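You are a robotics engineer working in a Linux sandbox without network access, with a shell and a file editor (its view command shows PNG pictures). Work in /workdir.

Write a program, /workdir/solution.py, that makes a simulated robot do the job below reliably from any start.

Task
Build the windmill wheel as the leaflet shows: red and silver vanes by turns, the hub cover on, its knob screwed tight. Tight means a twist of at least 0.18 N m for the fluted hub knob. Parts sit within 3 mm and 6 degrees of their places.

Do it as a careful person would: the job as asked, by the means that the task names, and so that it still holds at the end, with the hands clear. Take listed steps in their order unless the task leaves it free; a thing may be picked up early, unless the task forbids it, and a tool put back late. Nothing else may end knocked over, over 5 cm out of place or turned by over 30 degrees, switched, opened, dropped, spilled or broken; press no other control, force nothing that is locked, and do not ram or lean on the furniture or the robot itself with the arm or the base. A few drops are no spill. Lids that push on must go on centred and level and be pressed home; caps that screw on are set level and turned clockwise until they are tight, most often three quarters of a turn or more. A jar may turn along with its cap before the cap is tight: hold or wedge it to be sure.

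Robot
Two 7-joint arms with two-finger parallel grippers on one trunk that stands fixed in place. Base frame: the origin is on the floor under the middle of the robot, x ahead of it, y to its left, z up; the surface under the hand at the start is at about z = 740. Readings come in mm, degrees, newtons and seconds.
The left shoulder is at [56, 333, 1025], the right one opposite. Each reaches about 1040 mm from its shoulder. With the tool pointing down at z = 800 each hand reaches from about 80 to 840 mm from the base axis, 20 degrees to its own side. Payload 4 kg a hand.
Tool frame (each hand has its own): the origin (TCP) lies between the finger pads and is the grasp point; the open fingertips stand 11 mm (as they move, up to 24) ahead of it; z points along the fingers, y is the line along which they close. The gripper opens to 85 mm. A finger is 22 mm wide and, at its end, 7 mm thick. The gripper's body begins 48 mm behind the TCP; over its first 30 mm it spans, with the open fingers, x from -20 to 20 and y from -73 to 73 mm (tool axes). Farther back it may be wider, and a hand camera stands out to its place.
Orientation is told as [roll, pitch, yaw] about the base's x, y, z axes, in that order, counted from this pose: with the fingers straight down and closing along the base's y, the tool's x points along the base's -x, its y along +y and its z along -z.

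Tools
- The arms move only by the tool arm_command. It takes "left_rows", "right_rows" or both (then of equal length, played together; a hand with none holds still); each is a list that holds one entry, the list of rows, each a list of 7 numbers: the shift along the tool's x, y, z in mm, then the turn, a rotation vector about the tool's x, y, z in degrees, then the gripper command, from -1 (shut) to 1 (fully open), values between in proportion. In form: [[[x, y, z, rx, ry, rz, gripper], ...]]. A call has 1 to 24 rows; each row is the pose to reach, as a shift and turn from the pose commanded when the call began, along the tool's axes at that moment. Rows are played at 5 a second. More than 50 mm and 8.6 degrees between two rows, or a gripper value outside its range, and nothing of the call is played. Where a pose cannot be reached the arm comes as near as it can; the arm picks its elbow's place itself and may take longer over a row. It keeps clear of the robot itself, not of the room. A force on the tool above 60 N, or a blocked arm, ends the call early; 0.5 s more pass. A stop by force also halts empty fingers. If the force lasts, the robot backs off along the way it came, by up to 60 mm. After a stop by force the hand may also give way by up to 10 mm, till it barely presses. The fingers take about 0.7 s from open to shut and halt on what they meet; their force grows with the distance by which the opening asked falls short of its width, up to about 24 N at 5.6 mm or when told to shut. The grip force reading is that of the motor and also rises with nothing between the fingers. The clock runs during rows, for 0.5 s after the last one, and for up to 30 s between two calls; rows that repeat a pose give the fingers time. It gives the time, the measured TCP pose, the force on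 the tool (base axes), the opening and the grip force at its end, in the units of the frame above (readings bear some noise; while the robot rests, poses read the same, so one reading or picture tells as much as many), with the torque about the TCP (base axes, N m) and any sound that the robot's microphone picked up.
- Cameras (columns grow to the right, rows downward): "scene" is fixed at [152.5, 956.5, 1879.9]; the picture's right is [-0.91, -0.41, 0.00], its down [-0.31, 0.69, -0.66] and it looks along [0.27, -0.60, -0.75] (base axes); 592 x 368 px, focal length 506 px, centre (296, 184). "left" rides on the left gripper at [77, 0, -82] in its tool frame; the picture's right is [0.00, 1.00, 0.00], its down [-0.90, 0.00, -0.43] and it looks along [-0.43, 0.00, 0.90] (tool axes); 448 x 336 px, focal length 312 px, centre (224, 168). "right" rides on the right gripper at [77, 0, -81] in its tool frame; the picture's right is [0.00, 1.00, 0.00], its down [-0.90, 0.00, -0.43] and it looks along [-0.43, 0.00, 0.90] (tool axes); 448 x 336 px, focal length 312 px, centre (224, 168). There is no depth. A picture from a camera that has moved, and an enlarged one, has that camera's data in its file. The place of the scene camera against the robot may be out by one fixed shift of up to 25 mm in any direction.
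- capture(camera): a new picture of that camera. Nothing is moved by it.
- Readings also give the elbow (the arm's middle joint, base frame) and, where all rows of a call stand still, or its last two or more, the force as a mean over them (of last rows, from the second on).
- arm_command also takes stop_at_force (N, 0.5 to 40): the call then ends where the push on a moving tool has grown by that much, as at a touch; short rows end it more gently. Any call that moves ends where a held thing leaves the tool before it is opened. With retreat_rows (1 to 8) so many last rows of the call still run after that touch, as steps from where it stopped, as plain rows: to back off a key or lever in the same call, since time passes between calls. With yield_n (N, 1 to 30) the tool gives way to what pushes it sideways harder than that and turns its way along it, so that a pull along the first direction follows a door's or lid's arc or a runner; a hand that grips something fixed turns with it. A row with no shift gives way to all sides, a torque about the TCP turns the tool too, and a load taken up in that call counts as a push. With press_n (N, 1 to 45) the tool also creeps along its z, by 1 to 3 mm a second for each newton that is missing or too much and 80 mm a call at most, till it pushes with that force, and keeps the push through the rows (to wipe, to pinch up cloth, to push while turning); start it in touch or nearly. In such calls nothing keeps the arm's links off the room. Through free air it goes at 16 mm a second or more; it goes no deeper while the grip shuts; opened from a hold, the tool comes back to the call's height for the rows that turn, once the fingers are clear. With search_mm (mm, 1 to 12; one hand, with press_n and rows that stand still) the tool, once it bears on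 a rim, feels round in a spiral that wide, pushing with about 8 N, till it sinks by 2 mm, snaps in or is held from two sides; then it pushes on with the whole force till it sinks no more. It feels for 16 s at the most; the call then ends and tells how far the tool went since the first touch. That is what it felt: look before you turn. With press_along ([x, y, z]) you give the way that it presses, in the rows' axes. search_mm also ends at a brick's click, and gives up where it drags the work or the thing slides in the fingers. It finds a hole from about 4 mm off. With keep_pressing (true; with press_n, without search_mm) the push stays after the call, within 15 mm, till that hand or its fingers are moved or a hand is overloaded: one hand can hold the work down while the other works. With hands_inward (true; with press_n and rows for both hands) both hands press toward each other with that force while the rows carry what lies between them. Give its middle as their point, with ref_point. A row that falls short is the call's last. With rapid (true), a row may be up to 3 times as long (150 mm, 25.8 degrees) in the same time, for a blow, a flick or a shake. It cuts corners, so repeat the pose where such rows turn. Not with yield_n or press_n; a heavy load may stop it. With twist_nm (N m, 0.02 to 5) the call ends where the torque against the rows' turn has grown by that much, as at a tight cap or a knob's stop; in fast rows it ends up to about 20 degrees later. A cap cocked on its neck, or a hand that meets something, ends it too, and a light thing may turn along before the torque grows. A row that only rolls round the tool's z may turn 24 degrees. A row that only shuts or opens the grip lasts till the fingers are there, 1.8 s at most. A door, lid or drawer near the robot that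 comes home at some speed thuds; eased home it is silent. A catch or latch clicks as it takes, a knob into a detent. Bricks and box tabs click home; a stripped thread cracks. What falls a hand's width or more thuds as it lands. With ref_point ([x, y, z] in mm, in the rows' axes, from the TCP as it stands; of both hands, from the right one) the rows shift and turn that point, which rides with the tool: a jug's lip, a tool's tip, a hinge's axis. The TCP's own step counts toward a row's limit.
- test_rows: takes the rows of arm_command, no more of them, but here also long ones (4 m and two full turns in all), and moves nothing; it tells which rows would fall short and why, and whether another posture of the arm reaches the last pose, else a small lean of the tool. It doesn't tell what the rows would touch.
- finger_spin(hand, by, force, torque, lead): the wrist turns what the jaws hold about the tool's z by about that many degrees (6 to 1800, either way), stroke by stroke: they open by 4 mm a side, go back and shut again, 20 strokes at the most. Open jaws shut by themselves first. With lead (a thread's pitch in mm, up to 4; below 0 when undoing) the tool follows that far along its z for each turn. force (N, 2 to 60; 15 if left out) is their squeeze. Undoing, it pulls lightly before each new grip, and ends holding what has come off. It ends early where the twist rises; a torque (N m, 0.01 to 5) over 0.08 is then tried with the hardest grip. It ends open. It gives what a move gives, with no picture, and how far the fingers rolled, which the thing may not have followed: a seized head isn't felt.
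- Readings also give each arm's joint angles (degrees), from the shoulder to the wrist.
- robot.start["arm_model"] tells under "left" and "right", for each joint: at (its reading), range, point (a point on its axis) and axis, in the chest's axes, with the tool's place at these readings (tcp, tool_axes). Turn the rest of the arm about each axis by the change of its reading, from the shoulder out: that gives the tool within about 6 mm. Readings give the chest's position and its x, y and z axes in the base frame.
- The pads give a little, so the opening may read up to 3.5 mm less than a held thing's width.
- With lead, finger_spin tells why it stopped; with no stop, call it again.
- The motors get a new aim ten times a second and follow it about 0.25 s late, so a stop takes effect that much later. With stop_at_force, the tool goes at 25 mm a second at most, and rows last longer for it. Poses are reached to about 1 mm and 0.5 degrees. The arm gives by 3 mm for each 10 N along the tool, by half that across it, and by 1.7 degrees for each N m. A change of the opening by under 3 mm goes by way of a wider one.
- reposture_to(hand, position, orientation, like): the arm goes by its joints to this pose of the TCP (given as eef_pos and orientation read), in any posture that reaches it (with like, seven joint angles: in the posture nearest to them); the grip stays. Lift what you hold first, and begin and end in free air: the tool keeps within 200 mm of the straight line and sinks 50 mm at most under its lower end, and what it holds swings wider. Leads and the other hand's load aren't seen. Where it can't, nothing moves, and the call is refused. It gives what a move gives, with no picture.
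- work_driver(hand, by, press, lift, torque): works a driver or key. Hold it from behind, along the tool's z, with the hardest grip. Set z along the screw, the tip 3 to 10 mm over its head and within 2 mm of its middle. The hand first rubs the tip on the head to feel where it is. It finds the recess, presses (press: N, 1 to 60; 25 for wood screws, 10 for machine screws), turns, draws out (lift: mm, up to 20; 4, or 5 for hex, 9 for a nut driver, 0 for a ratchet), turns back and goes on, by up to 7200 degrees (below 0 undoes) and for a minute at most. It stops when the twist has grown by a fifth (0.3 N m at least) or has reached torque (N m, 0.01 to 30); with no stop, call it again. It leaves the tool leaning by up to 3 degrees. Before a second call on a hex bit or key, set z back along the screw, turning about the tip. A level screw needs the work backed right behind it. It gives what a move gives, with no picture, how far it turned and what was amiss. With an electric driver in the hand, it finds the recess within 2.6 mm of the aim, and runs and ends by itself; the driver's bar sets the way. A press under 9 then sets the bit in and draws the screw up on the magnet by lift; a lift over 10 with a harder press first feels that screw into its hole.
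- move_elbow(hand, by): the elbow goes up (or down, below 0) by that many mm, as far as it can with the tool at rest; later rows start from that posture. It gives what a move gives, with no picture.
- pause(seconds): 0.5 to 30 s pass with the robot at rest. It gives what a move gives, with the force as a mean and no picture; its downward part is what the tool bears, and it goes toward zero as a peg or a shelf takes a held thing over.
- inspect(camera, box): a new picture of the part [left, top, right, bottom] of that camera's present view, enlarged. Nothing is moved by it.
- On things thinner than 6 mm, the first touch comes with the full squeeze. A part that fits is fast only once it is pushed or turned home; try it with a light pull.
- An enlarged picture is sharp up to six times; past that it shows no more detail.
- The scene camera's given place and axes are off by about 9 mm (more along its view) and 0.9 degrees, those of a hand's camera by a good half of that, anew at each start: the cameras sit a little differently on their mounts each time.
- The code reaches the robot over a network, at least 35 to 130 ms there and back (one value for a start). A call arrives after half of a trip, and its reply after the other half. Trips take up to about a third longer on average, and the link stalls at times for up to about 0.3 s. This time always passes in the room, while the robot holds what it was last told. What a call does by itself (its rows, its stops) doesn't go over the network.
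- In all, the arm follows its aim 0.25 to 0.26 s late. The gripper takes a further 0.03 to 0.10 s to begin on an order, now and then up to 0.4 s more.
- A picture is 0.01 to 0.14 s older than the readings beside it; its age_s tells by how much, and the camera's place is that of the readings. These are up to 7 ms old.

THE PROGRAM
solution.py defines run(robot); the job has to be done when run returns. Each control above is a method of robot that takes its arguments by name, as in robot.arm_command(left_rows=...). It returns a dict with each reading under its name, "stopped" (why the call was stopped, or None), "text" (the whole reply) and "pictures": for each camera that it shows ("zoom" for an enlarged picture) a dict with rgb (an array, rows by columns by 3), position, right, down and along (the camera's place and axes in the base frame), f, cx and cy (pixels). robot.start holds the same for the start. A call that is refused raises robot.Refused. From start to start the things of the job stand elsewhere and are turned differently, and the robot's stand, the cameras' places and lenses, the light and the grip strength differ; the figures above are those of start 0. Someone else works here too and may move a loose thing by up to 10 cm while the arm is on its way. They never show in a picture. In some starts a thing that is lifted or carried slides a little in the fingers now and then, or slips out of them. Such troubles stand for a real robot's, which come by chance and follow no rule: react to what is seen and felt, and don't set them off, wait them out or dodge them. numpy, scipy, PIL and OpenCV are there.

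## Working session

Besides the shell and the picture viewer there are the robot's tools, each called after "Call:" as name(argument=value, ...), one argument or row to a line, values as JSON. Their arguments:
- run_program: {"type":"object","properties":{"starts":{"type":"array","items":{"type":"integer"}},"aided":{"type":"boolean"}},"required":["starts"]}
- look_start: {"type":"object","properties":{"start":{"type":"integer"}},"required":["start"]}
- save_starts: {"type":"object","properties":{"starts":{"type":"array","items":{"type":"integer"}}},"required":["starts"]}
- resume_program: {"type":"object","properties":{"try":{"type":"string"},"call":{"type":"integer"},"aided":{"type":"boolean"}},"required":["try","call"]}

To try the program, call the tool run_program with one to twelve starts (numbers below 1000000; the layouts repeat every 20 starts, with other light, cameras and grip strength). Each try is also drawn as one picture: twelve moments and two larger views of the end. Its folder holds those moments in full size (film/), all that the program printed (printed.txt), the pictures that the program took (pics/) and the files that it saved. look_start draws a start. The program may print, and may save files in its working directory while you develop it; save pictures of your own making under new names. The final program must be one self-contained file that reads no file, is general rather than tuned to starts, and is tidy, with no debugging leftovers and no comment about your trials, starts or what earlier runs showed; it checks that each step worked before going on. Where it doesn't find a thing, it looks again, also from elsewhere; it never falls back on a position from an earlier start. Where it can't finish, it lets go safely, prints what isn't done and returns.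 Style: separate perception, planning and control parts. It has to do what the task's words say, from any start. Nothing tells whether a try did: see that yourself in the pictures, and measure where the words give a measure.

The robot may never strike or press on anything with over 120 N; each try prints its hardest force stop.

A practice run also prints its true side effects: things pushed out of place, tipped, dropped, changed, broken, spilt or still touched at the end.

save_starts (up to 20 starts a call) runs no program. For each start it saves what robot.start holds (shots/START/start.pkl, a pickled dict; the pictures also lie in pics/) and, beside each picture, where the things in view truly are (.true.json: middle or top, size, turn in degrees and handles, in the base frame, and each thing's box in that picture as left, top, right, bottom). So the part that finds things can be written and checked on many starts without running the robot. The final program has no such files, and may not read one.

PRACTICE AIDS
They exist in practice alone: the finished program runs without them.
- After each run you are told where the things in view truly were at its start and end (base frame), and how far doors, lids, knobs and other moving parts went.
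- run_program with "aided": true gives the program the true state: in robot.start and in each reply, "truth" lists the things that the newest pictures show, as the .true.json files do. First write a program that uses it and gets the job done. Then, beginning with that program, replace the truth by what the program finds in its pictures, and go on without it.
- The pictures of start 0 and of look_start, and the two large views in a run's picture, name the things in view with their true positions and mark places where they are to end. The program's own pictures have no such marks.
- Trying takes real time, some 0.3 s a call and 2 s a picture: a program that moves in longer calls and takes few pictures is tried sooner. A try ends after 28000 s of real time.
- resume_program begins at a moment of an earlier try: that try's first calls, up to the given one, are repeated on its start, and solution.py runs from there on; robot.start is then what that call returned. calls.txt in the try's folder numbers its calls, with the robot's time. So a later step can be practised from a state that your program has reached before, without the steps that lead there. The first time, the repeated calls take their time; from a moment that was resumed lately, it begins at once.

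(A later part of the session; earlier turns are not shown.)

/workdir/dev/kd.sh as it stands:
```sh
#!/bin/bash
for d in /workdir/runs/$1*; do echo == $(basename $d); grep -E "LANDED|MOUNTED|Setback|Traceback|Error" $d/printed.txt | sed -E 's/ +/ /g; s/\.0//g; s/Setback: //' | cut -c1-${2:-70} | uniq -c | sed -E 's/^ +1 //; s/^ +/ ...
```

```bash
cd /workdir && dev/kd.sh 032 | head -150
```

```text
== 032_start44
MOUNTED taking [((644, 311, 756), 0, -117)] True
LANDED [((670, 309, 756), 0, -137)]
MOUNTED taking [((670, 309, 756), 0, -137)] True
LANDED [((618, 308, 759), 90, 160)]
MOUNTED taking [((618, 308, 759), 90, 160)] False
relay
MOUNTED taking [((639, 342, 756), 0, -89)] True
LANDED [((644, 360, 756), 180, 67)]
the knob does not lie where it was seen before
MOUNTED taking [((674, 307, 756), 180, 67)] True
LANDED [((655, 318, 756), 180, 91)]
MOUNTED taking [((655, 318, 756), 180, 91)] True
LANDED [((651, 333, 756), 180, 92)]
MOUNTED taking [((651, 333, 756), 180, 92)] True
LANDED [((667, 286, 759), 90, 39)]
MOUNTED taking [((667, 286, 759), 90, 39)] False
relay
MOUNTED taking [((640, 319, 756), 0, -89)] True
LANDED [((681, 340, 756), 0, -90)]
MOUNTED taking [((681, 340, 756), 0, -90)] True
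LANDED [((487, 224, 752), 180, -126)]
a knob does not sit right
no knob can be gripped
a knob is not to be found
2 no knob can be gripped
== 032_start46
MOUNTED taking [((566, 190, 752), 0, 75)] True
LANDED [((552, 219, 752), 0, 89)]
MOUNTED taking [((552, 219, 752), 0, 89)] True
LANDED [((554, 196, 752), 0, 90)]
MOUNTED taking [((554, 196, 752), 0, 90)] True
LANDED [((555, 199, 752), 0, 90)]
MOUNTED taking [((555, 199, 752), 0, 90)] True
LANDED [((531, 191, 755), 90, -150)]
MOUNTED taking [((531, 191, 755), 90, -150)] False
relay
MOUNTED taking [((500, 219, 752), 0, 180)] True
LANDED [((581, 196, 752), 0, -180)]
MOUNTED taking [((581, 196, 752), 0, -180)] True
LANDED [((716, 174, 755), 90, 126)]
MOUNTED taking [((716, 174, 755), 90, 126)] False
the fingers met something above the knob
MOUNTED taking [((716, 174, 755), 90, 126)] False
the fingers met something above the knob
MOUNTED taking [((716, 174, 755), 90, 126)] False
the fingers met something above the knob
MOUNTED taking [((716, 174, 755), 90, 126)] False
the fingers met something above the knob
MOUNTED taking [((716, 174, 755), 90, 126)] False
the fingers met something above the knob
== 032_start57
MOUNTED taking [((708, 151, 752), 0, 32)] True
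LANDED [((730, 167, 826), 8, 45)]
5 no knob can be gripped
```

```bash
cd /workdir && cat src/6_job.py
```

```text
# =============================================================================
# The job
# =============================================================================

TRIES = 10  # setbacks that one step may have
SURVEY_HEIGHT = 450
# The knob needs 0.18 N m. It is turned to FIRM; where the fingers slip before that, TIGHT will do.
TIGHT, FIRM = 0.24, 0.36


class Job:
    def __init__(self, robot):
        link = Link(robot)
        self.arms = {side: Arm(link, side) for side in SIDES}
        self.scene = Scene()
        self.hint = None  # where a part was last known before it went missing
        self.screwing_plans = []  # those tried so far

    def steps(self):
        """The leaflet's steps in their order, between getting ready and the last check."""
        vanes = [f"{shape.name} {number}" for shape in VANES for number in (1, 2, 3, 4)]
        return [("finding the wheel frame", self.find_frame),
                *((f"setting up the {side} camera", partial(self.set_up_camera, side))
                  for side in SIDES),
                ("finding the parts", self.survey),
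                *((name, partial(self.mount_parts, count)) for count, name in enumerate(vanes, 1)),
                ("the hub cover", partial(self.mount_parts, 9)),
                ("setting the knob on", partial(self.mount_parts, 10)),
                ("screwing the knob tight", self.screw_knob),
                ("the last check", self.check_wheel)]

    def attempt(self, step):
        tries_left = TRIES
        while tries_left > 0:
            try:
                step()
                return True
            except Setback as setback:
                print("Setback:", setback)
                tries_left -= setback.tries
                if setback.where is not None:
                    self.hint = setback.where
                    self.scene.forget_near(setback.where)
                self.free_hands()
        return False

    # ---- moving about

    def send(self, side, goal):
        """Sends one arm to a pose, with the other one out of its way."""
        self.park(other_side(side))
        arm = self.arms[side]
        arm.rise()
        arm.travel(goal, self.scene.things())
        return arm

    def park(self, side, nearby=()):
        arm = self.arms[side]
        if distance(arm.pose, rest_pose(side)) > 10:
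            arm.rise()
            arm.travel(rest_pose(side), [*self.scene.things(), *nearby])

    def free_hands(self):
        """Sets down what is still held and lifts both hands clear."""
        for arm in self.arms.values():
            with suppress(Setback):
                if arm.load:
                    self.lay_down(arm)
            with suppress(Setback):
                if arm.load:
                    arm.set_down()
                elif arm.opening < arm.width - 3:
                    arm.set_opening(arm.width + 8)
                arm.rise(CLEAR_HEIGHT + 20)

    def withdraw(self):
        for side in SIDES:
            with suppress(Setback):
                self.park(side)

    # ---- looking

    def view_from(self, side, pose):
        self.arms[side].rise()
        self.arms[side].opening = 85
        return self.send(side, pose).look()

    def close_view(self, side, tool, thing, aside=0):
        return self.view_from(side, viewing_pose(self.scene, side, tool, thing, aside))

    def overhead_views(self, spots, height=SURVEY_HEIGHT, **wishes):
        for spot in spots:
            if plan := plan_look(self.scene, spot, height, **wishes):
                yield self.view_from(*plan)

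    def around_wheel(self, xs, ys):
        return place(self.scene.wheel.pose) + grid(xs, ys, [0])

    def find_frame(self):
        spots = [(600, 0), (600, 200), (600, -200), (450, 0), (700, 0)]
        for view in self.overhead_views(spots):
            if sighting := find_wheel(view, WHEEL, UNCALIBRATED):
                yaw = wrap(yaw_of(sighting.pose), WHEEL.period)
                self.scene.wheel = Thing(WHEEL, level_pose((*sighting.pose[:2, 3], TABLE), yaw))
                behind = self.overhead_views(self.around_wheel([130], [0, 120, -120]))
                self.note_leaflet(itertools.chain([view], behind))
                return
        raise Setback("the wheel frame is not to be seen")

    def note_leaflet(self, views):
        if sighting := next(filter(None, map(find_leaflet, views)), None):
            self.scene.leaflet = Thing(LEAFLET, sighting.pose)

    def set_up_camera(self, side):
        wheel = self.scene.wheel
        views, poses, mount = [], [], np.eye(4)
        overhead = self.overhead_views(self.around_wheel([0], [0]), sides=[side])
        near = (self.view_from(side, tool) for tool in calibration_poses(side, wheel))
        for view in itertools.chain(overhead, near):
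            view.pose = view.reported @ mount
            if sighting := find_wheel(view, WHEEL, UNCALIBRATED):
                views.append(view)
                poses.append(turned_like(sighting.pose, wheel.pose, WHEEL.period))
                mount, wheel.pose, error = calibrate(views, poses)
        if len(views) < 3 or error > 0.5:
            raise Setback(f"the {side} camera's pictures of the wheel frame do not agree")
        self.arms[side].mount = mount
        views[0].pose = views[0].reported @ mount
        self.note_leaflet(views[:1])

    def survey(self):
        for view in self.overhead_views(self.around_wheel([0], [-330, 0, 260, 470])):
            self.scene.take_in(view)

    def look_for(self, shape):
        """Looks for a missing part: first where it was lost, then all over the table."""
        near, self.hint = [] if self.hint is None else [self.hint], None
        spots = self.around_wheel([-70, 110], [-400, -200, 0, 200, 400, 550])
        everywhere = sorted(spots, key=lambda spot: spot[1])
        for view in itertools.chain(self.overhead_views(near, 380),
                                    self.overhead_views(near, 300, facing=0),
                                    self.overhead_views(everywhere, 380, facing=0)):
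            self.scene.take_in(view, lost=shape)
            if not self.scene.is_missing(shape):
                return
        if not self.scene.lying(shape):
            raise Setback(f"a {shape.name} is not to be found")

    def follow_wheel(self, view, in_front=()):
        if not self.scene.track_wheel(view, in_front):
            raise Setback("the wheel frame is not seen where it was")

    def regain_wheel(self):
        views = self.overhead_views(self.around_wheel([-20], [0, 120, -120]))
        if self.scene.wheel_lost and not any(map(self.scene.locate_wheel, views)):
            raise Setback("the wheel frame is not to be found")

    # ---- taking and placing

    def mount_parts(self, count):
        """Mounts parts in the leaflet's order until so many sit in the wheel."""
        while len(self.scene.filled_seats()) < count:
            shape = next(filter(self.scene.open_seats, PARTS))
            if self.scene.is_missing(shape):
                self.look_for(shape)
            if self.scene.open_seats(shape):
                self.carry_out(self.choose_transfer(shape))

    def carry_out(self, transfer):
        arm, part, seat = self.arms[transfer.side], transfer.part, transfer.seat
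        if transfer.home and part.shape is COVER:
            self.check_seats(self.scene.filled_seats())
        transfer = self.reach_for(arm, transfer)
        self.take(arm, part, transfer.grip)
        if is_upside_down(*arm.carried()):
            self.turn_over(arm)
        if not transfer.home:
            raise Setback(f"the {part.shape.name} first has to lie elsewhere")
        self.insert(arm, seat)
        seated = Thing(seat.shape, self.scene.pose_of(seat))
        self.check_seats([seat], self.close_view(arm.side, arm.pose, seated))

    def choose_transfer(self, shape):
        self.regain_wheel()
        if transfer := plan_transfer(self.scene, shape):
            return transfer
        part = (blockers_of(self.scene) + self.scene.lying(shape))[0]
        views = list(self.overhead_views(part.middle + grid([0], [-45, 45], [0]), 260, facing=0))
        if views and self.scene.track_part(views, part):
            if transfer := plan_transfer(self.scene, shape):
                return transfer
        raise Setback(f"no {shape.name} can be gripped", part.middle)

    def reach_for(self, arm, transfer):
        """Measures the part from two places on the way to it. Returns the revised transfer."""
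        self.hint = transfer.part.middle
        first = self.close_view(arm.side, transfer.grip.tool, transfer.part, aside=35)
        transfer = self.revise(arm, transfer, [first])
        arm.opening = GRIPS[transfer.part.shape].taking + 16
        arm.move(raised(transfer.grip.tool, 32))
        return self.revise(arm, transfer, [first, arm.look()])

    def revise(self, arm, transfer, views):
        name = transfer.part.shape.name
        if not self.scene.track_part(views, transfer.part):
            raise Setback(f"the {name} does not lie where it was seen before")
        transfer = revised(self.scene, transfer)
        if not transfer:
            raise Setback(f"the {name} cannot be gripped as planned")
        if turn_between(arm.pose, transfer.grip.tool) > 30:
            self.send(arm.side, arm.clear_pose(transfer.grip.tool))
        return transfer

    def take(self, arm, part, choice):
        shape, tool = part.shape, taking_pose(part.shape, choice.tool)
        arm.opening = choice.opening
        arm.move(raised(tool, 24))
        if arm.feel_toward(tool, 5) and distance(arm.pose, tool) > 3:
            raise Setback(f"the fingers met something above the {shape.name}", part.middle)
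        arm.set_opening(0)
        excess, held = arm.width - GRIPS[shape].width, inv(arm.pose) @ part.pose
        if not -3 < excess < (15 if shape in VANES else 3):
            raise Setback(f"the grip on the {shape.name} is {arm.width:.0f} mm wide", part.middle)
        self.scene.lift_off(part)
        arm.load = Thing(shape, held if excess > 3 else settled_in_fingers(shape, held))
        arm.rise()
        if arm.is_caught():
            arm.set_down()
            raise Setback(f"the {shape.name} is caught on something", part.middle, tries=4)
        if excess > 3:
            raise Setback(f"the {shape.name} is held crosswise and first has to lie flat")

    def turn_over(self, arm):
        """The other hand takes the held vane by its blade, rolls it over and gives it back."""
        load, helper = arm.load, self.arms[other_side(arm.side)]
        plan = plan_turning(self.scene, arm.side, load)
        if not plan:
            raise Setback(f"the hands cannot meet to turn the {load.shape.name} over")
        self.send(arm.side, plan.tool).look_at_load()
        sweep = arm.pose @ load.pose @ plan.sweep
        helper.opening = BLADE_OPENING
        helper.travel(backed_off(sweep[0]), [*self.scene.things(), *arm.placed(arm.pose)])
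        try:
            if helper.feel_toward(sweep[0], 4, step=5) and distance(helper.pose, sweep[0]) > 3:
                raise Setback("the fingers met something on their way to the blade")
            helper.set_opening(0)
            if not helper.feel_toward(sweep[0] @ shift(0, 0, -7), 3, step=1):
                raise Setback("the fingers have no hold of the blade")
            helper.move(sweep[0])
            arm.load = None
            arm.set_opening(ROLLING_OPENING)
            helper.follow(list(sweep))
            load.pose = load.pose @ rolled(180)
        finally:
            arm.set_opening(0)
            arm.load = load
            helper.set_opening(BLADE_OPENING)
            helper.move(backed_off(helper.aim))
            self.park(helper.side, arm.placed(arm.pose))
        arm.check_load()

    def lay_down(self, arm):
        arm.rise()
        part, = arm.carried()
        tool = plan_resting(self.scene, arm.side, part, resting_hold(arm.load))
        if tool is None:
            raise Setback(f"there is no bare place for the {part.shape.name}")
        self.scene.loose.append(self.send(arm.side, arm.clear_pose(tool)).set_down())

    def line_up(self, arm, seat):
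        """Holds the part over its seat and measures both. Returns the tool pose that seats it."""
        scene, load = self.scene, arm.load
        for _ in range(4):
            goal = scene.pose_of(seat)
            choice = leaving_choice(arm.side, seat.shape, inv(load.pose), goal, scene.things())
            if choice is NO_CHOICE:
                break
            in_seat = inv(goal) @ choice.tool @ load.pose
            view = self.send(arm.side, arm.clear_pose(choice.tool)).look_at_load()
            self.follow_wheel(view, arm.carried())
            home = scene.pose_of(seat) @ in_seat @ inv(load.pose)
            if level_distance(arm.pose, home) < 15 and turn_between(arm.pose, home) < 8:
                return home
        raise Setback(f"the {seat.shape.name} cannot be brought over its seat")

    def insert(self, arm, seat):
        def way_left():
            return arm.pose[2, 3] - home[2, 3]

        play = min(seat.entry / 2, 4)
        for _ in range(3):
            home = self.line_up(arm, seat)
            arm.move(raised(home, max(way_left(), seat.entry + 6)))
            if not arm.feel_toward(hover := raised(home, seat.entry + 5), 5, step=5):
                arm.centre_on(hover)
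                arm.feel_toward(raised(home, -10), 5, step=3)
            if 0.3 * play < way_left() < seat.entry + 4:
                arm.wiggle_in()
            if -7 < way_left() < play or arm.resists_pull():
                arm.let_go()
                seat.filled = True
                arm.rise(CLEAR_HEIGHT + 15)
                return
        raise Setback(f"the {seat.shape.name} does not go home")

    # ---- checking

    def wheel_views(self, *taken):
        """Pictures in which the wheel is measured: first those at hand, then new ones."""
        yield from filter(self.scene.track_wheel, taken)
        for aside in (0, 70, -70):
            self.regain_wheel()
            views = self.overhead_views(self.around_wheel([-15], [aside]), 360)
            yield from filter(self.scene.track_wheel, views)

    def misplaced(self, seats, *taken):
        """The seats whose parts no picture shows in place."""
        for view in self.wheel_views(*taken):
            seats = [seat for seat in seats if not self.scene.shows_seated(view, seat)]
            if not seats:
                break
        return seats

    def check_seats(self, seats, *taken):
        """Has every part that is not in its seat mounted anew."""
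        for seat in (wrong := self.misplaced(seats, *taken)):
            seat.filled = False
        if wrong:
            where = place(self.scene.pose_of(wrong[0]))
            raise Setback(f"a {wrong[0].shape.name} does not sit right", where)

    def check_wheel(self):
        if wrong := self.misplaced(self.scene.seats):
            raise Setback("not seen in place: " + ", ".join(seat.shape.name for seat in wrong))

    # ---- the knob

    def screw_knob(self):
        scene = self.scene
        self.regain_wheel()
        plan = plan_screwing(scene, self.screwing_plans)
        if not plan:
            raise Setback("the hands cannot both reach the wheel")
        self.screwing_plans.append(plan)
        turner, holder = self.arms[plan.turner], self.arms[plan.holder]
        rest = scene.wheel.pose @ plan.rest

        def wheel_now():
            self.follow_wheel(turner.look(), [Thing(hand_shape(0), holder.pose)])
            if distance(scene.wheel.pose @ plan.rest, rest) > 8:
                raise Setback("the wheel frame has moved")
            return scene.wheel.pose

        turner.opening, holder.opening = 60, 0
        self.send(plan.turner, raised(scene.wheel.pose @ plan.grip, 50))
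        wheel_now()
        holder.travel(backed_off(raised(rest, 45)), scene.things())
        try:
            holder.move(raised(rest, 35))
            self.hold_frame(holder, wheel_now() @ plan.rest)
            wheel = wheel_now()
            self.tighten(turner, wheel @ plan.grip, place(wheel), plan.stroke)
        finally:
            turner.set_opening(GRIPS[KNOB].leaving)
            turner.rise(CLEAR_HEIGHT + 30)
            holder.rise(TABLE + 45)
            holder.move(backed_off(holder.aim))
            self.park(plan.holder)
        scene.seats[-1].offset = shift(0, 0, KNOB_SEAT)
        if self.misplaced(scene.seats[-1:], turner.look()):
            raise Setback("the knob does not sit down on the cover")

    def hold_frame(self, arm, rest):
        arm.move(raised(rest, 25))
        arm.feel_toward(raised(rest, -7), 4)
        if abs(arm.pose[2, 3] - rest[2, 3]) > 4:
            raise Setback("the fingers did not come down on the ring")
        arm.press([arm.aim] * 5, 15, keep_pressing=True)

    def tighten(self, arm, grip, axis, stroke):
        """Turns the knob clockwise, stroke by stroke, until it resists with the twist asked."""
        def arc(start, end, step):
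            angles = np.linspace(start, end, int(abs(end - start) / step) + 2)[1:]
            return [turn_about(axis, -angle * Z) @ grip for angle in angles]

        def angle_now():
            return wrap(facing_of(grip) - facing_of(arm.pose))

        arm.opening = GRIPS[KNOB].leaving
        arm.move(raised(grip, 35))
        if arm.feel_toward(grip, 5) and distance(arm.pose, grip) > 3:
            raise Setback("the fingers met something above the knob")
        free_run, twists = 360 * (THREAD_START - KNOB_SEAT) / THREAD_PITCH, []
        for _ in range(int(1.6 * free_run / stroke)):
            arm.set_opening(0)
            if abs(arm.width - GRIPS[KNOB].width) > 3:
                raise Setback(f"the grip on the knob is {arm.width:.0f} mm wide")
            if arm.press(arc(0, stroke, 6), 4, twist_nm=0.25):
                twists.append(arm.wind_up(arc(angle_now(), stroke + 5, 3)[:15], axis, FIRM))
                if max(twists) >= (TIGHT if len(twists) > 2 else FIRM):
                    return
            arm.set_opening(GRIPS[KNOB].leaving)
            arm.follow(arc(angle_now(), 0, 7.5))
        raise Setback("the knob does not tighten")


def run(robot):
    job = Job(robot)
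    steps = job.steps()
    while steps and job.attempt(steps[0][1]):
        steps.pop(0)
    job.withdraw()
    if steps:
        print("Not done:", "; ".join(name for name, _ in steps))
    else:
        print("The windmill wheel is built and its knob is tight.")
```

```bash
cd /workdir && cat src/4_planning.py; cat dev/x_knobdrop.py; cat dev/kd.sh; cat dev/ctx.sh
```

```text
# =============================================================================
# Planning
# =============================================================================

SIDES = {"left": 1, "right": -1}
SHOULDERS = {side: np.array([60, 330 * sign, 1025]) for side, sign in SIDES.items()}
UPPER_ARM, FOREARM, WRIST_TO_TCP = 420.8, 314.4, 309.5
CAMERA_PLACE, CAMERA_TILT = np.array([77, 0, -82]), 25.5
ARM_GAP = 160  # between the middle lines of the two arms
CLEAR_HEIGHT = TABLE + STUD_TOP + 10  # whatever travels stays above this
SAG_ROOM = 33  # so much lower, there is nothing to meet but the stud and the leaflet
MOST_PITCH = 55  # of a hand that sets something on the table
DETOUR_COST = 8  # of laying a part down on its way, against how awkward a grip is

# How a part is gripped: its width there, the openings for taking it and for
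# letting it go, and where the fingertips lie in the part's frame.
Grip = namedtuple("Grip", "width taking leaving tips")
GRIPS = {SILVER_VANE: Grip(14, 30, 20, (-1.5, 0, 12)), RED_VANE: Grip(14, 30, 20, (-1.5, 0, 12)),
         COVER: Grip(33, 52, 46, (0, 0, 7)), KNOB: Grip(32, 48, 46, (0, 0, 10))}
BLADE_OPENING = 38  # for taking a vane by its blade
CROSSWISE_OPENING = 36  # for taking a vane that lies on its side
ROLLING_OPENING = 55  # lets a vane's block roll between the fingers

# The hand has to find `room` around it at `tool`, with its fingers at `opening`.
Choice = namedtuple("Choice", "cost tool opening room")
NO_CHOICE = Choice(np.inf, None, None, None)
# Unless the grip lets it go `home`, the part is only laid down at a better place.
Transfer = namedtuple("Transfer", "cost side part seat grip home")
# `tool` holds a vane out; `sweep` lists the poses of the other tool in the vane's frame.
Turning = namedtuple("Turning", "tool sweep")
# `grip` and `rest` are the two tools in the wheel's frame.
Screwing = namedtuple("Screwing", "turner grip stroke holder rest")


def other_side(side):
    return "left" if side == "right" else "right"


def tool_pose(position, facing, lean=(0, 0, 0)):
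    """Fingers down with the camera toward `facing`, then leant by a rotation vector."""
    return shift(*position) @ turn(lean) @ turn(facing * Z) @ turn(180 * X)


def backed_off(tool):
    return tool @ shift(0, 0, -70)


def lean_of(tool):
    return swing(-Z, tool[:3, 2])


def is_canted(tool):
    """Whether the hand leans so far that a finger, its camera or its body would meet the table."""
    pitch, roll = np.degrees(np.arcsin(np.clip(tool[2, :2], -1, 1)))
    return abs(roll) > 37 or not -42 < pitch < MOST_PITCH + 5


def facing_of(tool):
    return yaw_of(turn(-lean_of(tool)) @ tool)


def twist_of(side, tool):
    """How far the camera is turned from facing away from the shoulder, the way the wrist rolls."""
    wrist = wrist_of(side, tool)
    roll = bearing(forearm_axes(wrist)[0] @ tool[:3, :3])
    return roll + wrap(facing_of(tool) - bearing(wrist) - roll)


def wrist_of(side, tool):
    """Where the wrist is, counted from the shoulder."""
    return apply(tool, -WRIST_TO_TCP * Z) - SHOULDERS[side]


def forearm_axes(wrist):
    """The directions along the forearm and to its underside, with the elbow up."""
    span, outward = norm(wrist), unit(wrist * (1, 1, 0))
    cosine = (FOREARM ** 2 + span ** 2 - UPPER_ARM ** 2) / (2 * FOREARM * span)
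    slope = np.arcsin(wrist[2] / span) - np.arccos(np.clip(cosine, -1, 1))
    return np.cos(slope) * outward + np.sin(slope) * Z, np.sin(slope) * outward - np.cos(slope) * Z


def arm_line(side, tool):
    """Points along the arm from the shoulder to the gripper, with the elbow up."""
    wrist = wrist_of(side, tool)
    joints = [0 * Z, wrist - FOREARM * forearm_axes(wrist)[0], wrist, wrist + 150 * tool[:3, 2]]
    return SHOULDERS[side] + np.linspace(joints[:-1], joints[1:], 10).reshape(-1, 3)


def arm_gap(side, tools, other_tools):
    """The least distance between the arms' middle lines over all these poses."""
    line = KDTree(np.vstack([arm_line(side, tool) for tool in tools]))
    return min(line.query(arm_line(other_side(side), tool))[0].min() for tool in other_tools)


def strain(side, tool):
    """How near a pose brings the arm to its limits, elbow up; infinite beyond them."""
    axis, wrist = tool[:3, 2], wrist_of(side, tool)
    span = norm(wrist)
    if not 280 < span < 724 or norm(wrist[:2]) < 130:
        return np.inf
    forearm, underside = forearm_axes(wrist)
    bend, roll = angle_between(forearm, axis), abs(bearing(forearm @ tool[:3, :3]))
    if axis @ underside < 0.15 or bend > 112 or roll > 168:
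        return np.inf
    return max(span - 695, 0) / 20 + max(roll - 140, 0) / 40 + max(30 - bend, 0) / 20


def swivel_of(side, tool, elbow):
    """How far the elbow has swung away from its highest place."""
    wrist = wrist_of(side, tool)
    return angle_between(np.cross(wrist, elbow - SHOULDERS[side]), np.cross(wrist, Z))


def rest_pose(side):
    return tool_pose((400, 520 * SIDES[side], 960), 0)


def overhead_pose(spot, height, facing):
    """The tool pose that has the camera look straight down on a spot."""
    tool = tool_pose((spot[0], spot[1], TABLE + height), facing) @ turn(CAMERA_TILT * Y)
    return tool @ shift(*-CAMERA_PLACE)


def lowest_point(things):
    return min(thing.points[:, 2].min() for thing in things)


def is_free(things, obstacles, margin=1.0):
    """Whether nothing touches; the leaflet and the other hand are given a wider berth."""
    return not any(thing.touches(other, 12 if other.shape.name in ("leaflet", "hand") else margin)
                   for thing in things for other in obstacles)


def plan_look(scene, spot, height, sides=SIDES, facing=None):
    """The arm and the pose for a picture from above, or None."""
    options = []
    for side, angle in itertools.product(sides, range(-180, 180, 30)):
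        tool = overhead_pose(spot, height, angle)
        wanted = -90 * SIDES[side] if facing is None else facing
        cost = strain(side, tool) + abs(wrap(angle - wanted)) / 180 - spot[1] * SIDES[side] / 500
        if cost < np.inf and is_free([Thing(hand_shape(85), tool)], scene.things()):
            options.append((cost, side, tool))
    return min(options, key=lambda option: option[0])[1:] if options else None


def calibration_poses(side, wheel):
    """Poses that show the wheel from near and far, from three sides and off their own axis."""
    for twist, height, offset in ((-80, 150, 35), (0, 190, -10), (90, 250, 40)):
        centre = place(wheel.pose)
        ahead = bearing(centre - SHOULDERS[side])
        facing = ahead + twist * SIDES[side]
        upright = tool_pose(centre + height * Z + offset * heading(facing), facing)
        leant = (turn_about(centre, lean * heading(ahead - 90)) @ upright
                 for lean in range(0, 36, 3))
        yield from itertools.islice((tool for tool in leant if strain(side, tool) < 0.5), 1)


def pitched_grasp(shape, facing, pitch):
    """The tool in the part's frame, pitched about its closing line but reaching no lower for it.

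    On a round part it also goes ahead, so that the pads still cover the widest place.
    """
    grip, corner = GRIPS[shape], 11 * np.sin(np.radians(pitch))
    tips = grip.tips + abs(corner) * Z + (0 if shape in VANES else corner) * heading(facing)
    return tool_pose(tips, facing) @ turn(pitch * Y) @ shift(0, 0, -fingertip(grip.width))


@lru_cache(maxsize=None)
def holds(shape):
    """The ways to hold a part: the arm, the tool in the part's frame, and how awkward that is."""
    facings = (0, 180) if shape in VANES else (0,)
    pitches = (0, 10, -10, 20, -20, 28, -28) if shape in VANES else (0, 12, 24, 36, -12)
    if shape is KNOB:
        pitches += (MOST_PITCH + 10, MOST_PITCH + 20)  # for when it lies on its side
    return [(side, pitched_grasp(shape, facing, pitch), (pitch / 20) ** 2 + facing / 60)
            for side, facing, pitch in itertools.product(SIDES, facings, pitches)]


def settled_in_fingers(shape, pose):
    """A part's pose in the tool frame once the pads have squared and centred it."""
    tips = apply(pose, GRIPS[shape].tips)
    across = unit(np.cross(pose[:3, 2], X)) if shape not in VANES else pose[:3, 1]
    squared = turn_about(tips, swing(across, np.sign(across[1]) * Y)) @ pose
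    return shift(0, -tips[1], 0) @ squared


def sagged(load):
    """A held part, in the tool frame, as it would hang after a bad slide in the fingers."""
    slide = shift(0, 0, 8) @ turn(-0.62 * load.middle[0] * Y)
    return Thing(load.shape, PINCH @ slide @ inv(PINCH) @ load.pose)


def equivalents(shape, pose):
    return [pose @ turn(yaw * Z) for yaw in np.arange(0, 360, shape.period or 22.5)]


def best_choice(side, choices, obstacles):
    """The cheapest choice that the arm reaches from above and that leaves the hand room."""
    best = NO_CHOICE
    for choice in sorted(choices, key=lambda choice: choice.cost):
        if choice.cost >= best.cost:
            break
        cost = choice.cost + max(strain(side, raised(choice.tool, lift)) for lift in (0, 85))
        hands = (Thing(hand_shape(choice.opening), raised(choice.tool, lift)) for lift in (0, 15))
        if cost < best.cost and is_free(hands, obstacles, choice.room):
            best = choice._replace(cost=cost)
    return best


def taking_pose(shape, tool):
    """The pose, raised as far as needed to keep the fingertips off a tray's rim."""
    if shape is COVER:
        return tool
    fingers = Thing(hand_shape(GRIPS[shape].taking, False), tool)
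    return raised(tool, np.clip(TRAY_RIM + 1.5 - lowest_point([fingers]), 0, 4.5))


@lru_cache(maxsize=None)
def makeshifts(shape):
    """How a grip may stray from the best one, in the part's frame, where reach or room is short.

    The pads may meet a vane askew, high up or far back; it rights itself in them.
    As a last resort they brush past its neighbours or take it crosswise.
    """
    grip = GRIPS[shape]
    fits = ((0, grip.taking, 5), (0.5, grip.taking, 2), (3, grip.width + 7, 0.5),
            (14, grip.width + 6, -1.5))
    axis, ways = Z, itertools.product((0, 14, -14), (0,), (0, 3, 6), fits)
    if shape in VANES:
        skews = (0, 6, -6, 12, -12, 20, -20)
        axis, ways = X, [*itertools.product(skews, (0, 7, 13), (0, 3, 6), fits)]
        ways += itertools.product((45, -45, 80, -80), (0, 7), (-4, 0), [(0, CROSSWISE_OPENING, 1)])
    return [Choice(cost + min((skew / 7) ** 2, 20) + lift + back,
                   turn_about(grip.tips, skew * axis) @ shift(-back, 0, lift), opening, room)
            for skew, back, lift, (cost, opening, room) in ways if back + lift < 17]


def taking_choice(scene, side, part, hold):
    if is_upside_down(part) and lean_of(hold)[1] > 15:  # no room for the hand that turns it
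        return NO_CHOICE
    choices = []
    for pose in equivalents(part.shape, gripping_frame(part)):
        twist = abs(twist_of(side, pose @ hold)) / 500
        choices += [way._replace(cost=way.cost + twist, tool=pose @ way.tool @ hold)
                    for way in makeshifts(part.shape)]
    choices = [choice for choice in choices if not is_canted(choice.tool)]
    return best_choice(side, choices, scene.things(part))


def leaving_choice(side, shape, hold, goal, obstacles):
    choices = [Choice(abs(twist_of(side, pose @ hold)) / 500, pose @ hold, GRIPS[shape].leaving, 1)
               for pose in equivalents(shape, goal) if not is_canted(hold)]
    return best_choice(side, choices, obstacles)


def leaving_costs(scene, seat):
    """For each way to hold the seat's part, how awkward it is to bring it home so."""
    obstacles = [thing for thing in scene.things() if thing not in scene.loose]
    goal = scene.pose_of(seat)
    return np.array([cost + leaving_choice(side, seat.shape, hold, goal, obstacles).cost
                     for side, hold, cost in holds(seat.shape)])


def in_the_way(scene, part):
    """Whether a loose part lies on the wheel or where a blade is to come."""
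    blades = [Thing(shape, scene.pose_of(seat))
              for shape in VANES for seat in scene.open_seats(shape)]
    return (norm(part.points[:, :2] - scene.wheel.pose[:2, 3], axis=1).min() < RING_MIDDLE
            or not is_free([part], blades))


def blockers_of(scene):
    return [part for part in scene.loose if in_the_way(scene, part)]


def transfers_of(scene, part, onward):
    """All the ways to take a part, given the leaving costs of each seat that it may go to."""
    hides_vanes = part.shape is COVER and in_the_way(scene, part)
    for k, (side, hold, cost) in enumerate(holds(part.shape)):
        grip = taking_choice(scene, side, part, hold)
        for seat, costs in onward.items() if grip is not NO_CHOICE else ():
            home = seat.shape is part.shape and costs[k] < np.inf and not hides_vanes
            total = grip.cost + (costs[k] if home else cost + DETOUR_COST)
            yield Transfer(total, side, part, seat, grip, home)


def plan_transfer(scene, shape):
    """Shares out the loose parts of one shape among their seats and picks the next to move."""
    parts, seats, blockers = scene.lying(shape), scene.open_seats(shape), blockers_of(scene)
    onward = {seat: leaving_costs(scene, seat) for seat in seats}
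    ways = [way for part in scene.loose if part in parts + blockers
            for way in transfers_of(scene, part, onward)]
    best = {(way.part, way.seat): way for way in sorted(ways, key=lambda way: -way.cost)}
    costs = [[best.get((part, seat), NO_CHOICE).cost for seat in seats] for part in parts]
    pairs = [(parts[i], seats[j]) for i, j in zip(*linear_sum_assignment(np.minimum(costs, 60)))]
    pairs += [(part, seats[0]) for part in blockers if part not in parts]
    options = [best.get((part, seat)) for part, seat in pairs
               if part in blockers or is_free([Thing(shape, scene.pose_of(seat))], blockers)]

    def urgency(way):
        return way.part in blockers, way.grip.cost < DETOUR_COST, way.home, way.part.middle[2]

    return max(filter(None, options), key=urgency, default=None)


def revised(scene, transfer):
    """The same arm's best way to take the part as it is now known to lie, or None."""
    onward = {transfer.seat: leaving_costs(scene, transfer.seat)}
    ways = [way for way in transfers_of(scene, transfer.part, onward) if way.side == transfer.side]
    return min(ways, default=None,
               key=lambda way: way.cost + turn_between(way.grip.tool, transfer.grip.tool) / 30)


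def resting_hold(load):
    """The tool in the frame in which its load will lie.

    A vane held crosswise is left to fall flat, a knob taken on its side to rock upright.
    """
    if load.shape not in VANES:
        lean = lean_of(inv(load.pose))
        return turn(unit(lean) * min(MOST_PITCH - norm(lean), 0)) @ inv(load.pose)
    options = (inv(load.pose @ rolled(angle)) for angle in (0, 180, 30, -30, 55, -55, 130, -130))
    return min(options, key=lambda hold: (hold[2, 2] > 0, is_canted(hold)))


def plan_resting(scene, side, part, hold):
    """The tool pose that leaves a held part on bare table, where it can be taken home from."""
    shape, obstacles = part.shape, scene.things()
    costs = np.min([leaving_costs(scene, seat) for seat in scene.open_seats(shape)], axis=0)
    onward = [holds(shape)[k] for k in costs.argsort()[:3]]
    spots = sorted(scene.table_spots(20), key=lambda spot: norm(spot - part.middle))
    for spot, yaw in itertools.product(spots, range(0, 360, 30) if shape in VANES else [0]):
        laid = Thing(shape, level_pose(spot, yaw))
        if scene.is_bare(laid.points) and is_free([laid], obstacles, 25):
            choice = leaving_choice(side, shape, hold, laid.pose, obstacles)
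            if choice.cost < 1 and any(taking_choice(scene, next_side, laid, next_hold).cost < 1.3
                                       for next_side, next_hold, _ in onward):
                return choice.tool
    return None


def blade_sweeps():
    """Ways to roll a vane over by the end of its blade, as tool poses in the vane's frame."""
    pinch = make_pose((101, 0, 0), np.column_stack([-Y, Z, -X]))
    for face, way in itertools.product((0, 180), (1, -1)):
        yield np.array([rolled(way * angle) @ BLADE @ turn(face * X) @ pinch
                        for angle in np.linspace(0, 180, 25)])


def plan_turning(scene, side, load):
    """Where the hands meet to turn a vane over: above the table, if possible off the wheel."""
    helper, sweeps, options = other_side(side), list(blade_sweeps()), []
    for spot, yaw, slope in itertools.product(scene.table_spots(70), (60, 90, 120), (35, 55)):
        vane = level_pose(spot + 115 * Z, -yaw * SIDES[side]) @ turn(-slope * Y) @ rolled(180)
        tool = vane @ inv(load.pose)
        cost = (strain(side, tool) + abs(spot[1]) / 200
                + max(200 - level_distance(vane, scene.wheel.pose), 0) / 100
                + 10 * np.mean(~scene.table[cells_under(spot + circle(80, 8))]))
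        for sweep in sweeps if cost < np.inf else ():
            poses = [*(vane @ sweep[::3]), *backed_off(vane @ sweep[[0, -1]])]
            twist = max(abs(twist_of(helper, pose)) for pose in poses[-2:]) / 100
            total = cost + twist + max(strain(helper, pose) for pose in poses)
            options += [(total, Turning(tool, sweep), poses)] if total < np.inf else []
    for _, turning, poses in sorted(options, key=lambda option: option[0]):
        hand = Thing(hand_shape(ROLLING_OPENING), turning.tool)
        helping = [Thing(hand_shape(BLADE_OPENING), pose) for pose in poses]
        if (arm_gap(side, [turning.tool], poses) > ARM_GAP and is_free(helping, [hand])
                and is_free([hand, *helping], scene.things(), 10)):
            return turning
    return None


def viewing_pose(scene, side, tool, thing, aside):
    """A pose like the tool's, above the clear height, that shows all of a thing from close by."""
    hand = hand_shape(85)
    centred = make_pose(thing.middle, tool[:3, :3]) @ shift(-15, 0, -75)
    for share, way in itertools.product((1, 0.6, 0.3, 0), (1, -1, 0)):
        pose = blend(raised(tool, 40), centred, share) @ shift(0, way * aside, 0)
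        pose = raised(pose, max(CLEAR_HEIGHT + 15 - lowest_point([Thing(hand, pose)]), 0))
        if strain(side, pose) < np.inf and is_free([Thing(hand, pose)], scene.things()):
            break
    return pose


def ring_rests():
    """Tool poses in the wheel's frame with the shut fingertips on the ring between two vanes."""
    for facing, lean in itertools.product((0, 90, 180, 270), (18, 26, 36, 46)):
        tool = tool_pose((0, 0, 0), facing, lean * Y)
        tips = Thing(hand_shape(0, False), tool).points
        lowest = tips[tips[:, 2] < tips[:, 2].min() + 0.1].mean(0)
        for gap in np.arange(22.5, 360, 45):
            yield turn(gap * Z) @ shift(*((RING_MIDDLE, 0, RING_TOP) - lowest)) @ tool


def knob_sweeps():
    """Ways to turn the knob: how awkward each is, its stroke, its poses in the wheel's frame."""
    for pitch, stroke in itertools.product((0, 12, 24, 36), (135, 90, 45)):
        for facing in range(0, 360, 15):
            grip = raised(pitched_grasp(KNOB, facing, pitch), KNOB_SEAT)
            yield pitch / 8 + 270 / stroke, stroke, [turn(-angle * Z) @ grip for angle in
                                                     np.arange(0, stroke + 1, 22.5)]


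def plan_screwing(scene, failed):
    """One hand turns the knob while the other rests on the ring, unlike in the failed plans."""
    wheel, options = scene.wheel.pose, []
    for turner, (cost, stroke, sweep) in itertools.product(SIDES, knob_sweeps()):
        sweep = wheel @ sweep
        cost += (abs(twist_of(turner, sweep[len(sweep) // 2])) / 90
                 + max(strain(turner, raised(tool, lift)) for tool in sweep for lift in (0, 50))
                 + sum((old.turner, old.stroke) == (turner, stroke) for old in failed))
        options += [(cost, turner, stroke, sweep)] if cost < np.inf else []
    rests = [Choice(norm(lean_of(rest)) / 40 + sum(distance(rest, old.rest) < 30 for old in failed),
                    wheel @ rest, 0, 1) for rest in ring_rests()]
    for _, turner, stroke, sweep in sorted(options, key=lambda option: option[0]):
        holder = other_side(turner)
        hands = [Thing(hand_shape(GRIPS[KNOB].leaving + 14), tool)
                 for tool in (*sweep, raised(sweep[0], 50))]
        tools = [hand.pose for hand in hands]
        apart = [rest._replace(cost=rest.cost + SIDES[turner] * (rest.tool - wheel)[1, 3] / 100)
                 for rest in rests if arm_gap(turner, tools, [rest.tool]) > ARM_GAP]
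        rest = best_choice(holder, apart, [*hands, *scene.things(scene.wheel)])
        if rest is not NO_CHOICE and is_free(hands, scene.things(scene.seats[-1])):
            return Screwing(turner, inv(wheel) @ sweep[0], stroke, holder, inv(wheel) @ rest.tool)
    return None


def in_rows(path, step=40.0, turn_step=7.5):
    """Poses along a path, given as a function from 0 to 1, that are close enough to be rows."""
    marks = [path(share) for share in np.linspace(0, 1, 9)]
    rate = max(max(distance(a, b) / step, turn_between(a, b) / turn_step)
               for a, b in zip(marks, marks[1:]))
    count = max(int(np.ceil(8 * rate)), 1)
    return [path((k + 1) / count) for k in range(count)]


def plan_route(side, start, goal, wrist_roll, bodies, obstacles):
    """Rows through free air that keep the wrist within its range, or None.

    `bodies` are the hand and its load in the tool frame. Where the straight way
    is blocked, the route bows up and toward the robot.
    """
    first_twist = wrist_roll + wrap(twist_of(side, start) - wrist_roll)
    ends = np.array([[*place(tool), *lean_of(tool), twist]
                     for tool, twist in ((start, first_twist), (goal, twist_of(side, goal)))])

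    def path(share, bow):
        state = ends[0] + share * (ends[1] - ends[0])
        position, lean, twist = state[:3] + bow * np.sin(np.pi * share), state[3:6], state[6]
        return tool_pose(position, twist - twist_of(side, tool_pose(position, 0, lean)), lean)

    def placed(tool):
        return [Thing(body.shape, tool @ body.pose) for body in bodies]

    obstacles = [thing for thing in obstacles if is_free(placed(start) + placed(goal), [thing], 5)]
    for up, back in ((0, 0), (20, 0), (40, 0), (60, 0), (20, 60), (90, 40), (40, 120), (100, 180)):
        route = partial(path, bow=up * Z - back * X)
        if all(is_free(placed(tool), obstacles, 4) for tool in in_rows(route, 14)):
            return in_rows(route)
    return None

_rng = np.random.default_rng(); _SHAPE = globals().get('_SHAPE', KNOB); _N = globals().get('_N', 8)
def _truth(arm):
    T = arm.link.robot.capture(camera='scene')['truth'] + arm.link.robot.capture(camera=arm.side)['truth']
    return sorted({(tuple(t['centre']), t['tilt'], t['yaw']) for t in T if _NAMES.get(t['name']) is _SHAPE})
def _drop(job):
    sc = job.scene; seat = sc.seats[-1]
    if sc.is_missing(_SHAPE): job.look_for(_SHAPE)
    t = job.choose_transfer(_SHAPE); arm = job.arms[t.side]
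    t = job.reach_for(arm, t); print('      MOUNTED taking', _truth(arm), t.home); job.take(arm, t.part, t.grip)
    if not t.home: raise Setback('relay')
    spot = _S['home'] + _rng.uniform(-25, 25, 3) * (1, 1, 0)
    ch = leaving_choice(arm.side, _SHAPE, inv(arm.load.pose), level_pose(spot), [])
    if ch.tool is None:
        ch = leaving_choice(arm.side, _SHAPE, inv(arm.load.pose), level_pose((540, *spot[1:])), [])
    job.send(arm.side, arm.clear_pose(ch.tool))
    g = (GRIPS[_SHAPE].width + 6) / 42.5 - 1
    v = _rng.normal(0, 4, 3) * (1, 1, 0); w = _rng.normal(0, _TILT, 3) * (1, 1, 0)
    rows = [[*(v * i).tolist(), *np.clip(w * i / 4, -5 * i, 5 * i).tolist(), g if i >= 3 else -1] for i in range(1, 6)]
    arm.link.call('arm_command', **{arm.side + '_rows': [rows]}); arm.link.call('pause', seconds=1.5); arm.aim = arm.pose
    print('      LANDED', _truth(arm)); arm.load = None; arm.opening = 60; job.hint = place(arm.pose)
_TILT = globals().get('_TILT', 8)
_steps = Job.steps
def _only(job):
    job.scene.seats = [s for s in job.scene.seats if s.shape is _SHAPE]; _S['home'] = place(job.scene.lying(_SHAPE)[0].pose)
Job.steps = lambda job: [*_steps(job)[:4], ('only', partial(_only, job)),
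    *[('drop', partial(_drop, job))] * _N, ('mount', partial(job.mount_parts, 1)), ('p', lambda: print('      MOUNTED', _truth(job.arms['left'])))]
TRIES = 5
#!/bin/bash
for d in /workdir/runs/$1*; do echo == $(basename $d); grep -E "LANDED|MOUNTED|Setback|Traceback|Error" $d/printed.txt | sed -E 's/ +/ /g; s/\.0//g; s/Setback: //' | cut -c1-${2:-70} | uniq -c | sed -E 's/^ +1 //; s/^ +//' | head -${3:-40}; done
#!/bin/bash
# ctx.sh run pattern before after [width]
grep -B$3 -A$4 -m${6:-1} -E "$2" /workdir/runs/$1/printed.txt | sed -E 's/ +/ /g; s/ sw[0-9]+ q\[[^]]*\]//; s/<screw_knob//; s/<mount_parts//; s/stops so far: [0-9]+//; s/stopped in row ([0-9]+) \([a-z]+ hand\): /STOP\1 /; s/the force on the tool changed.*/FORCE/; s/; the commanded pose.*//; s/view_from<close_view<//; s/wheel frame //' | cut -c1-${5:-170}
```

```bash
cd /workdir && ls; ls tries 2>/dev/null | tail -5; ls -d */032* */*/032* 2>/dev/null
```

```text
bak
dev
dump.py
pics
runs
shots
solution.py
src
start0
v
runs/032_start44
runs/032_start46
runs/032_start57
```

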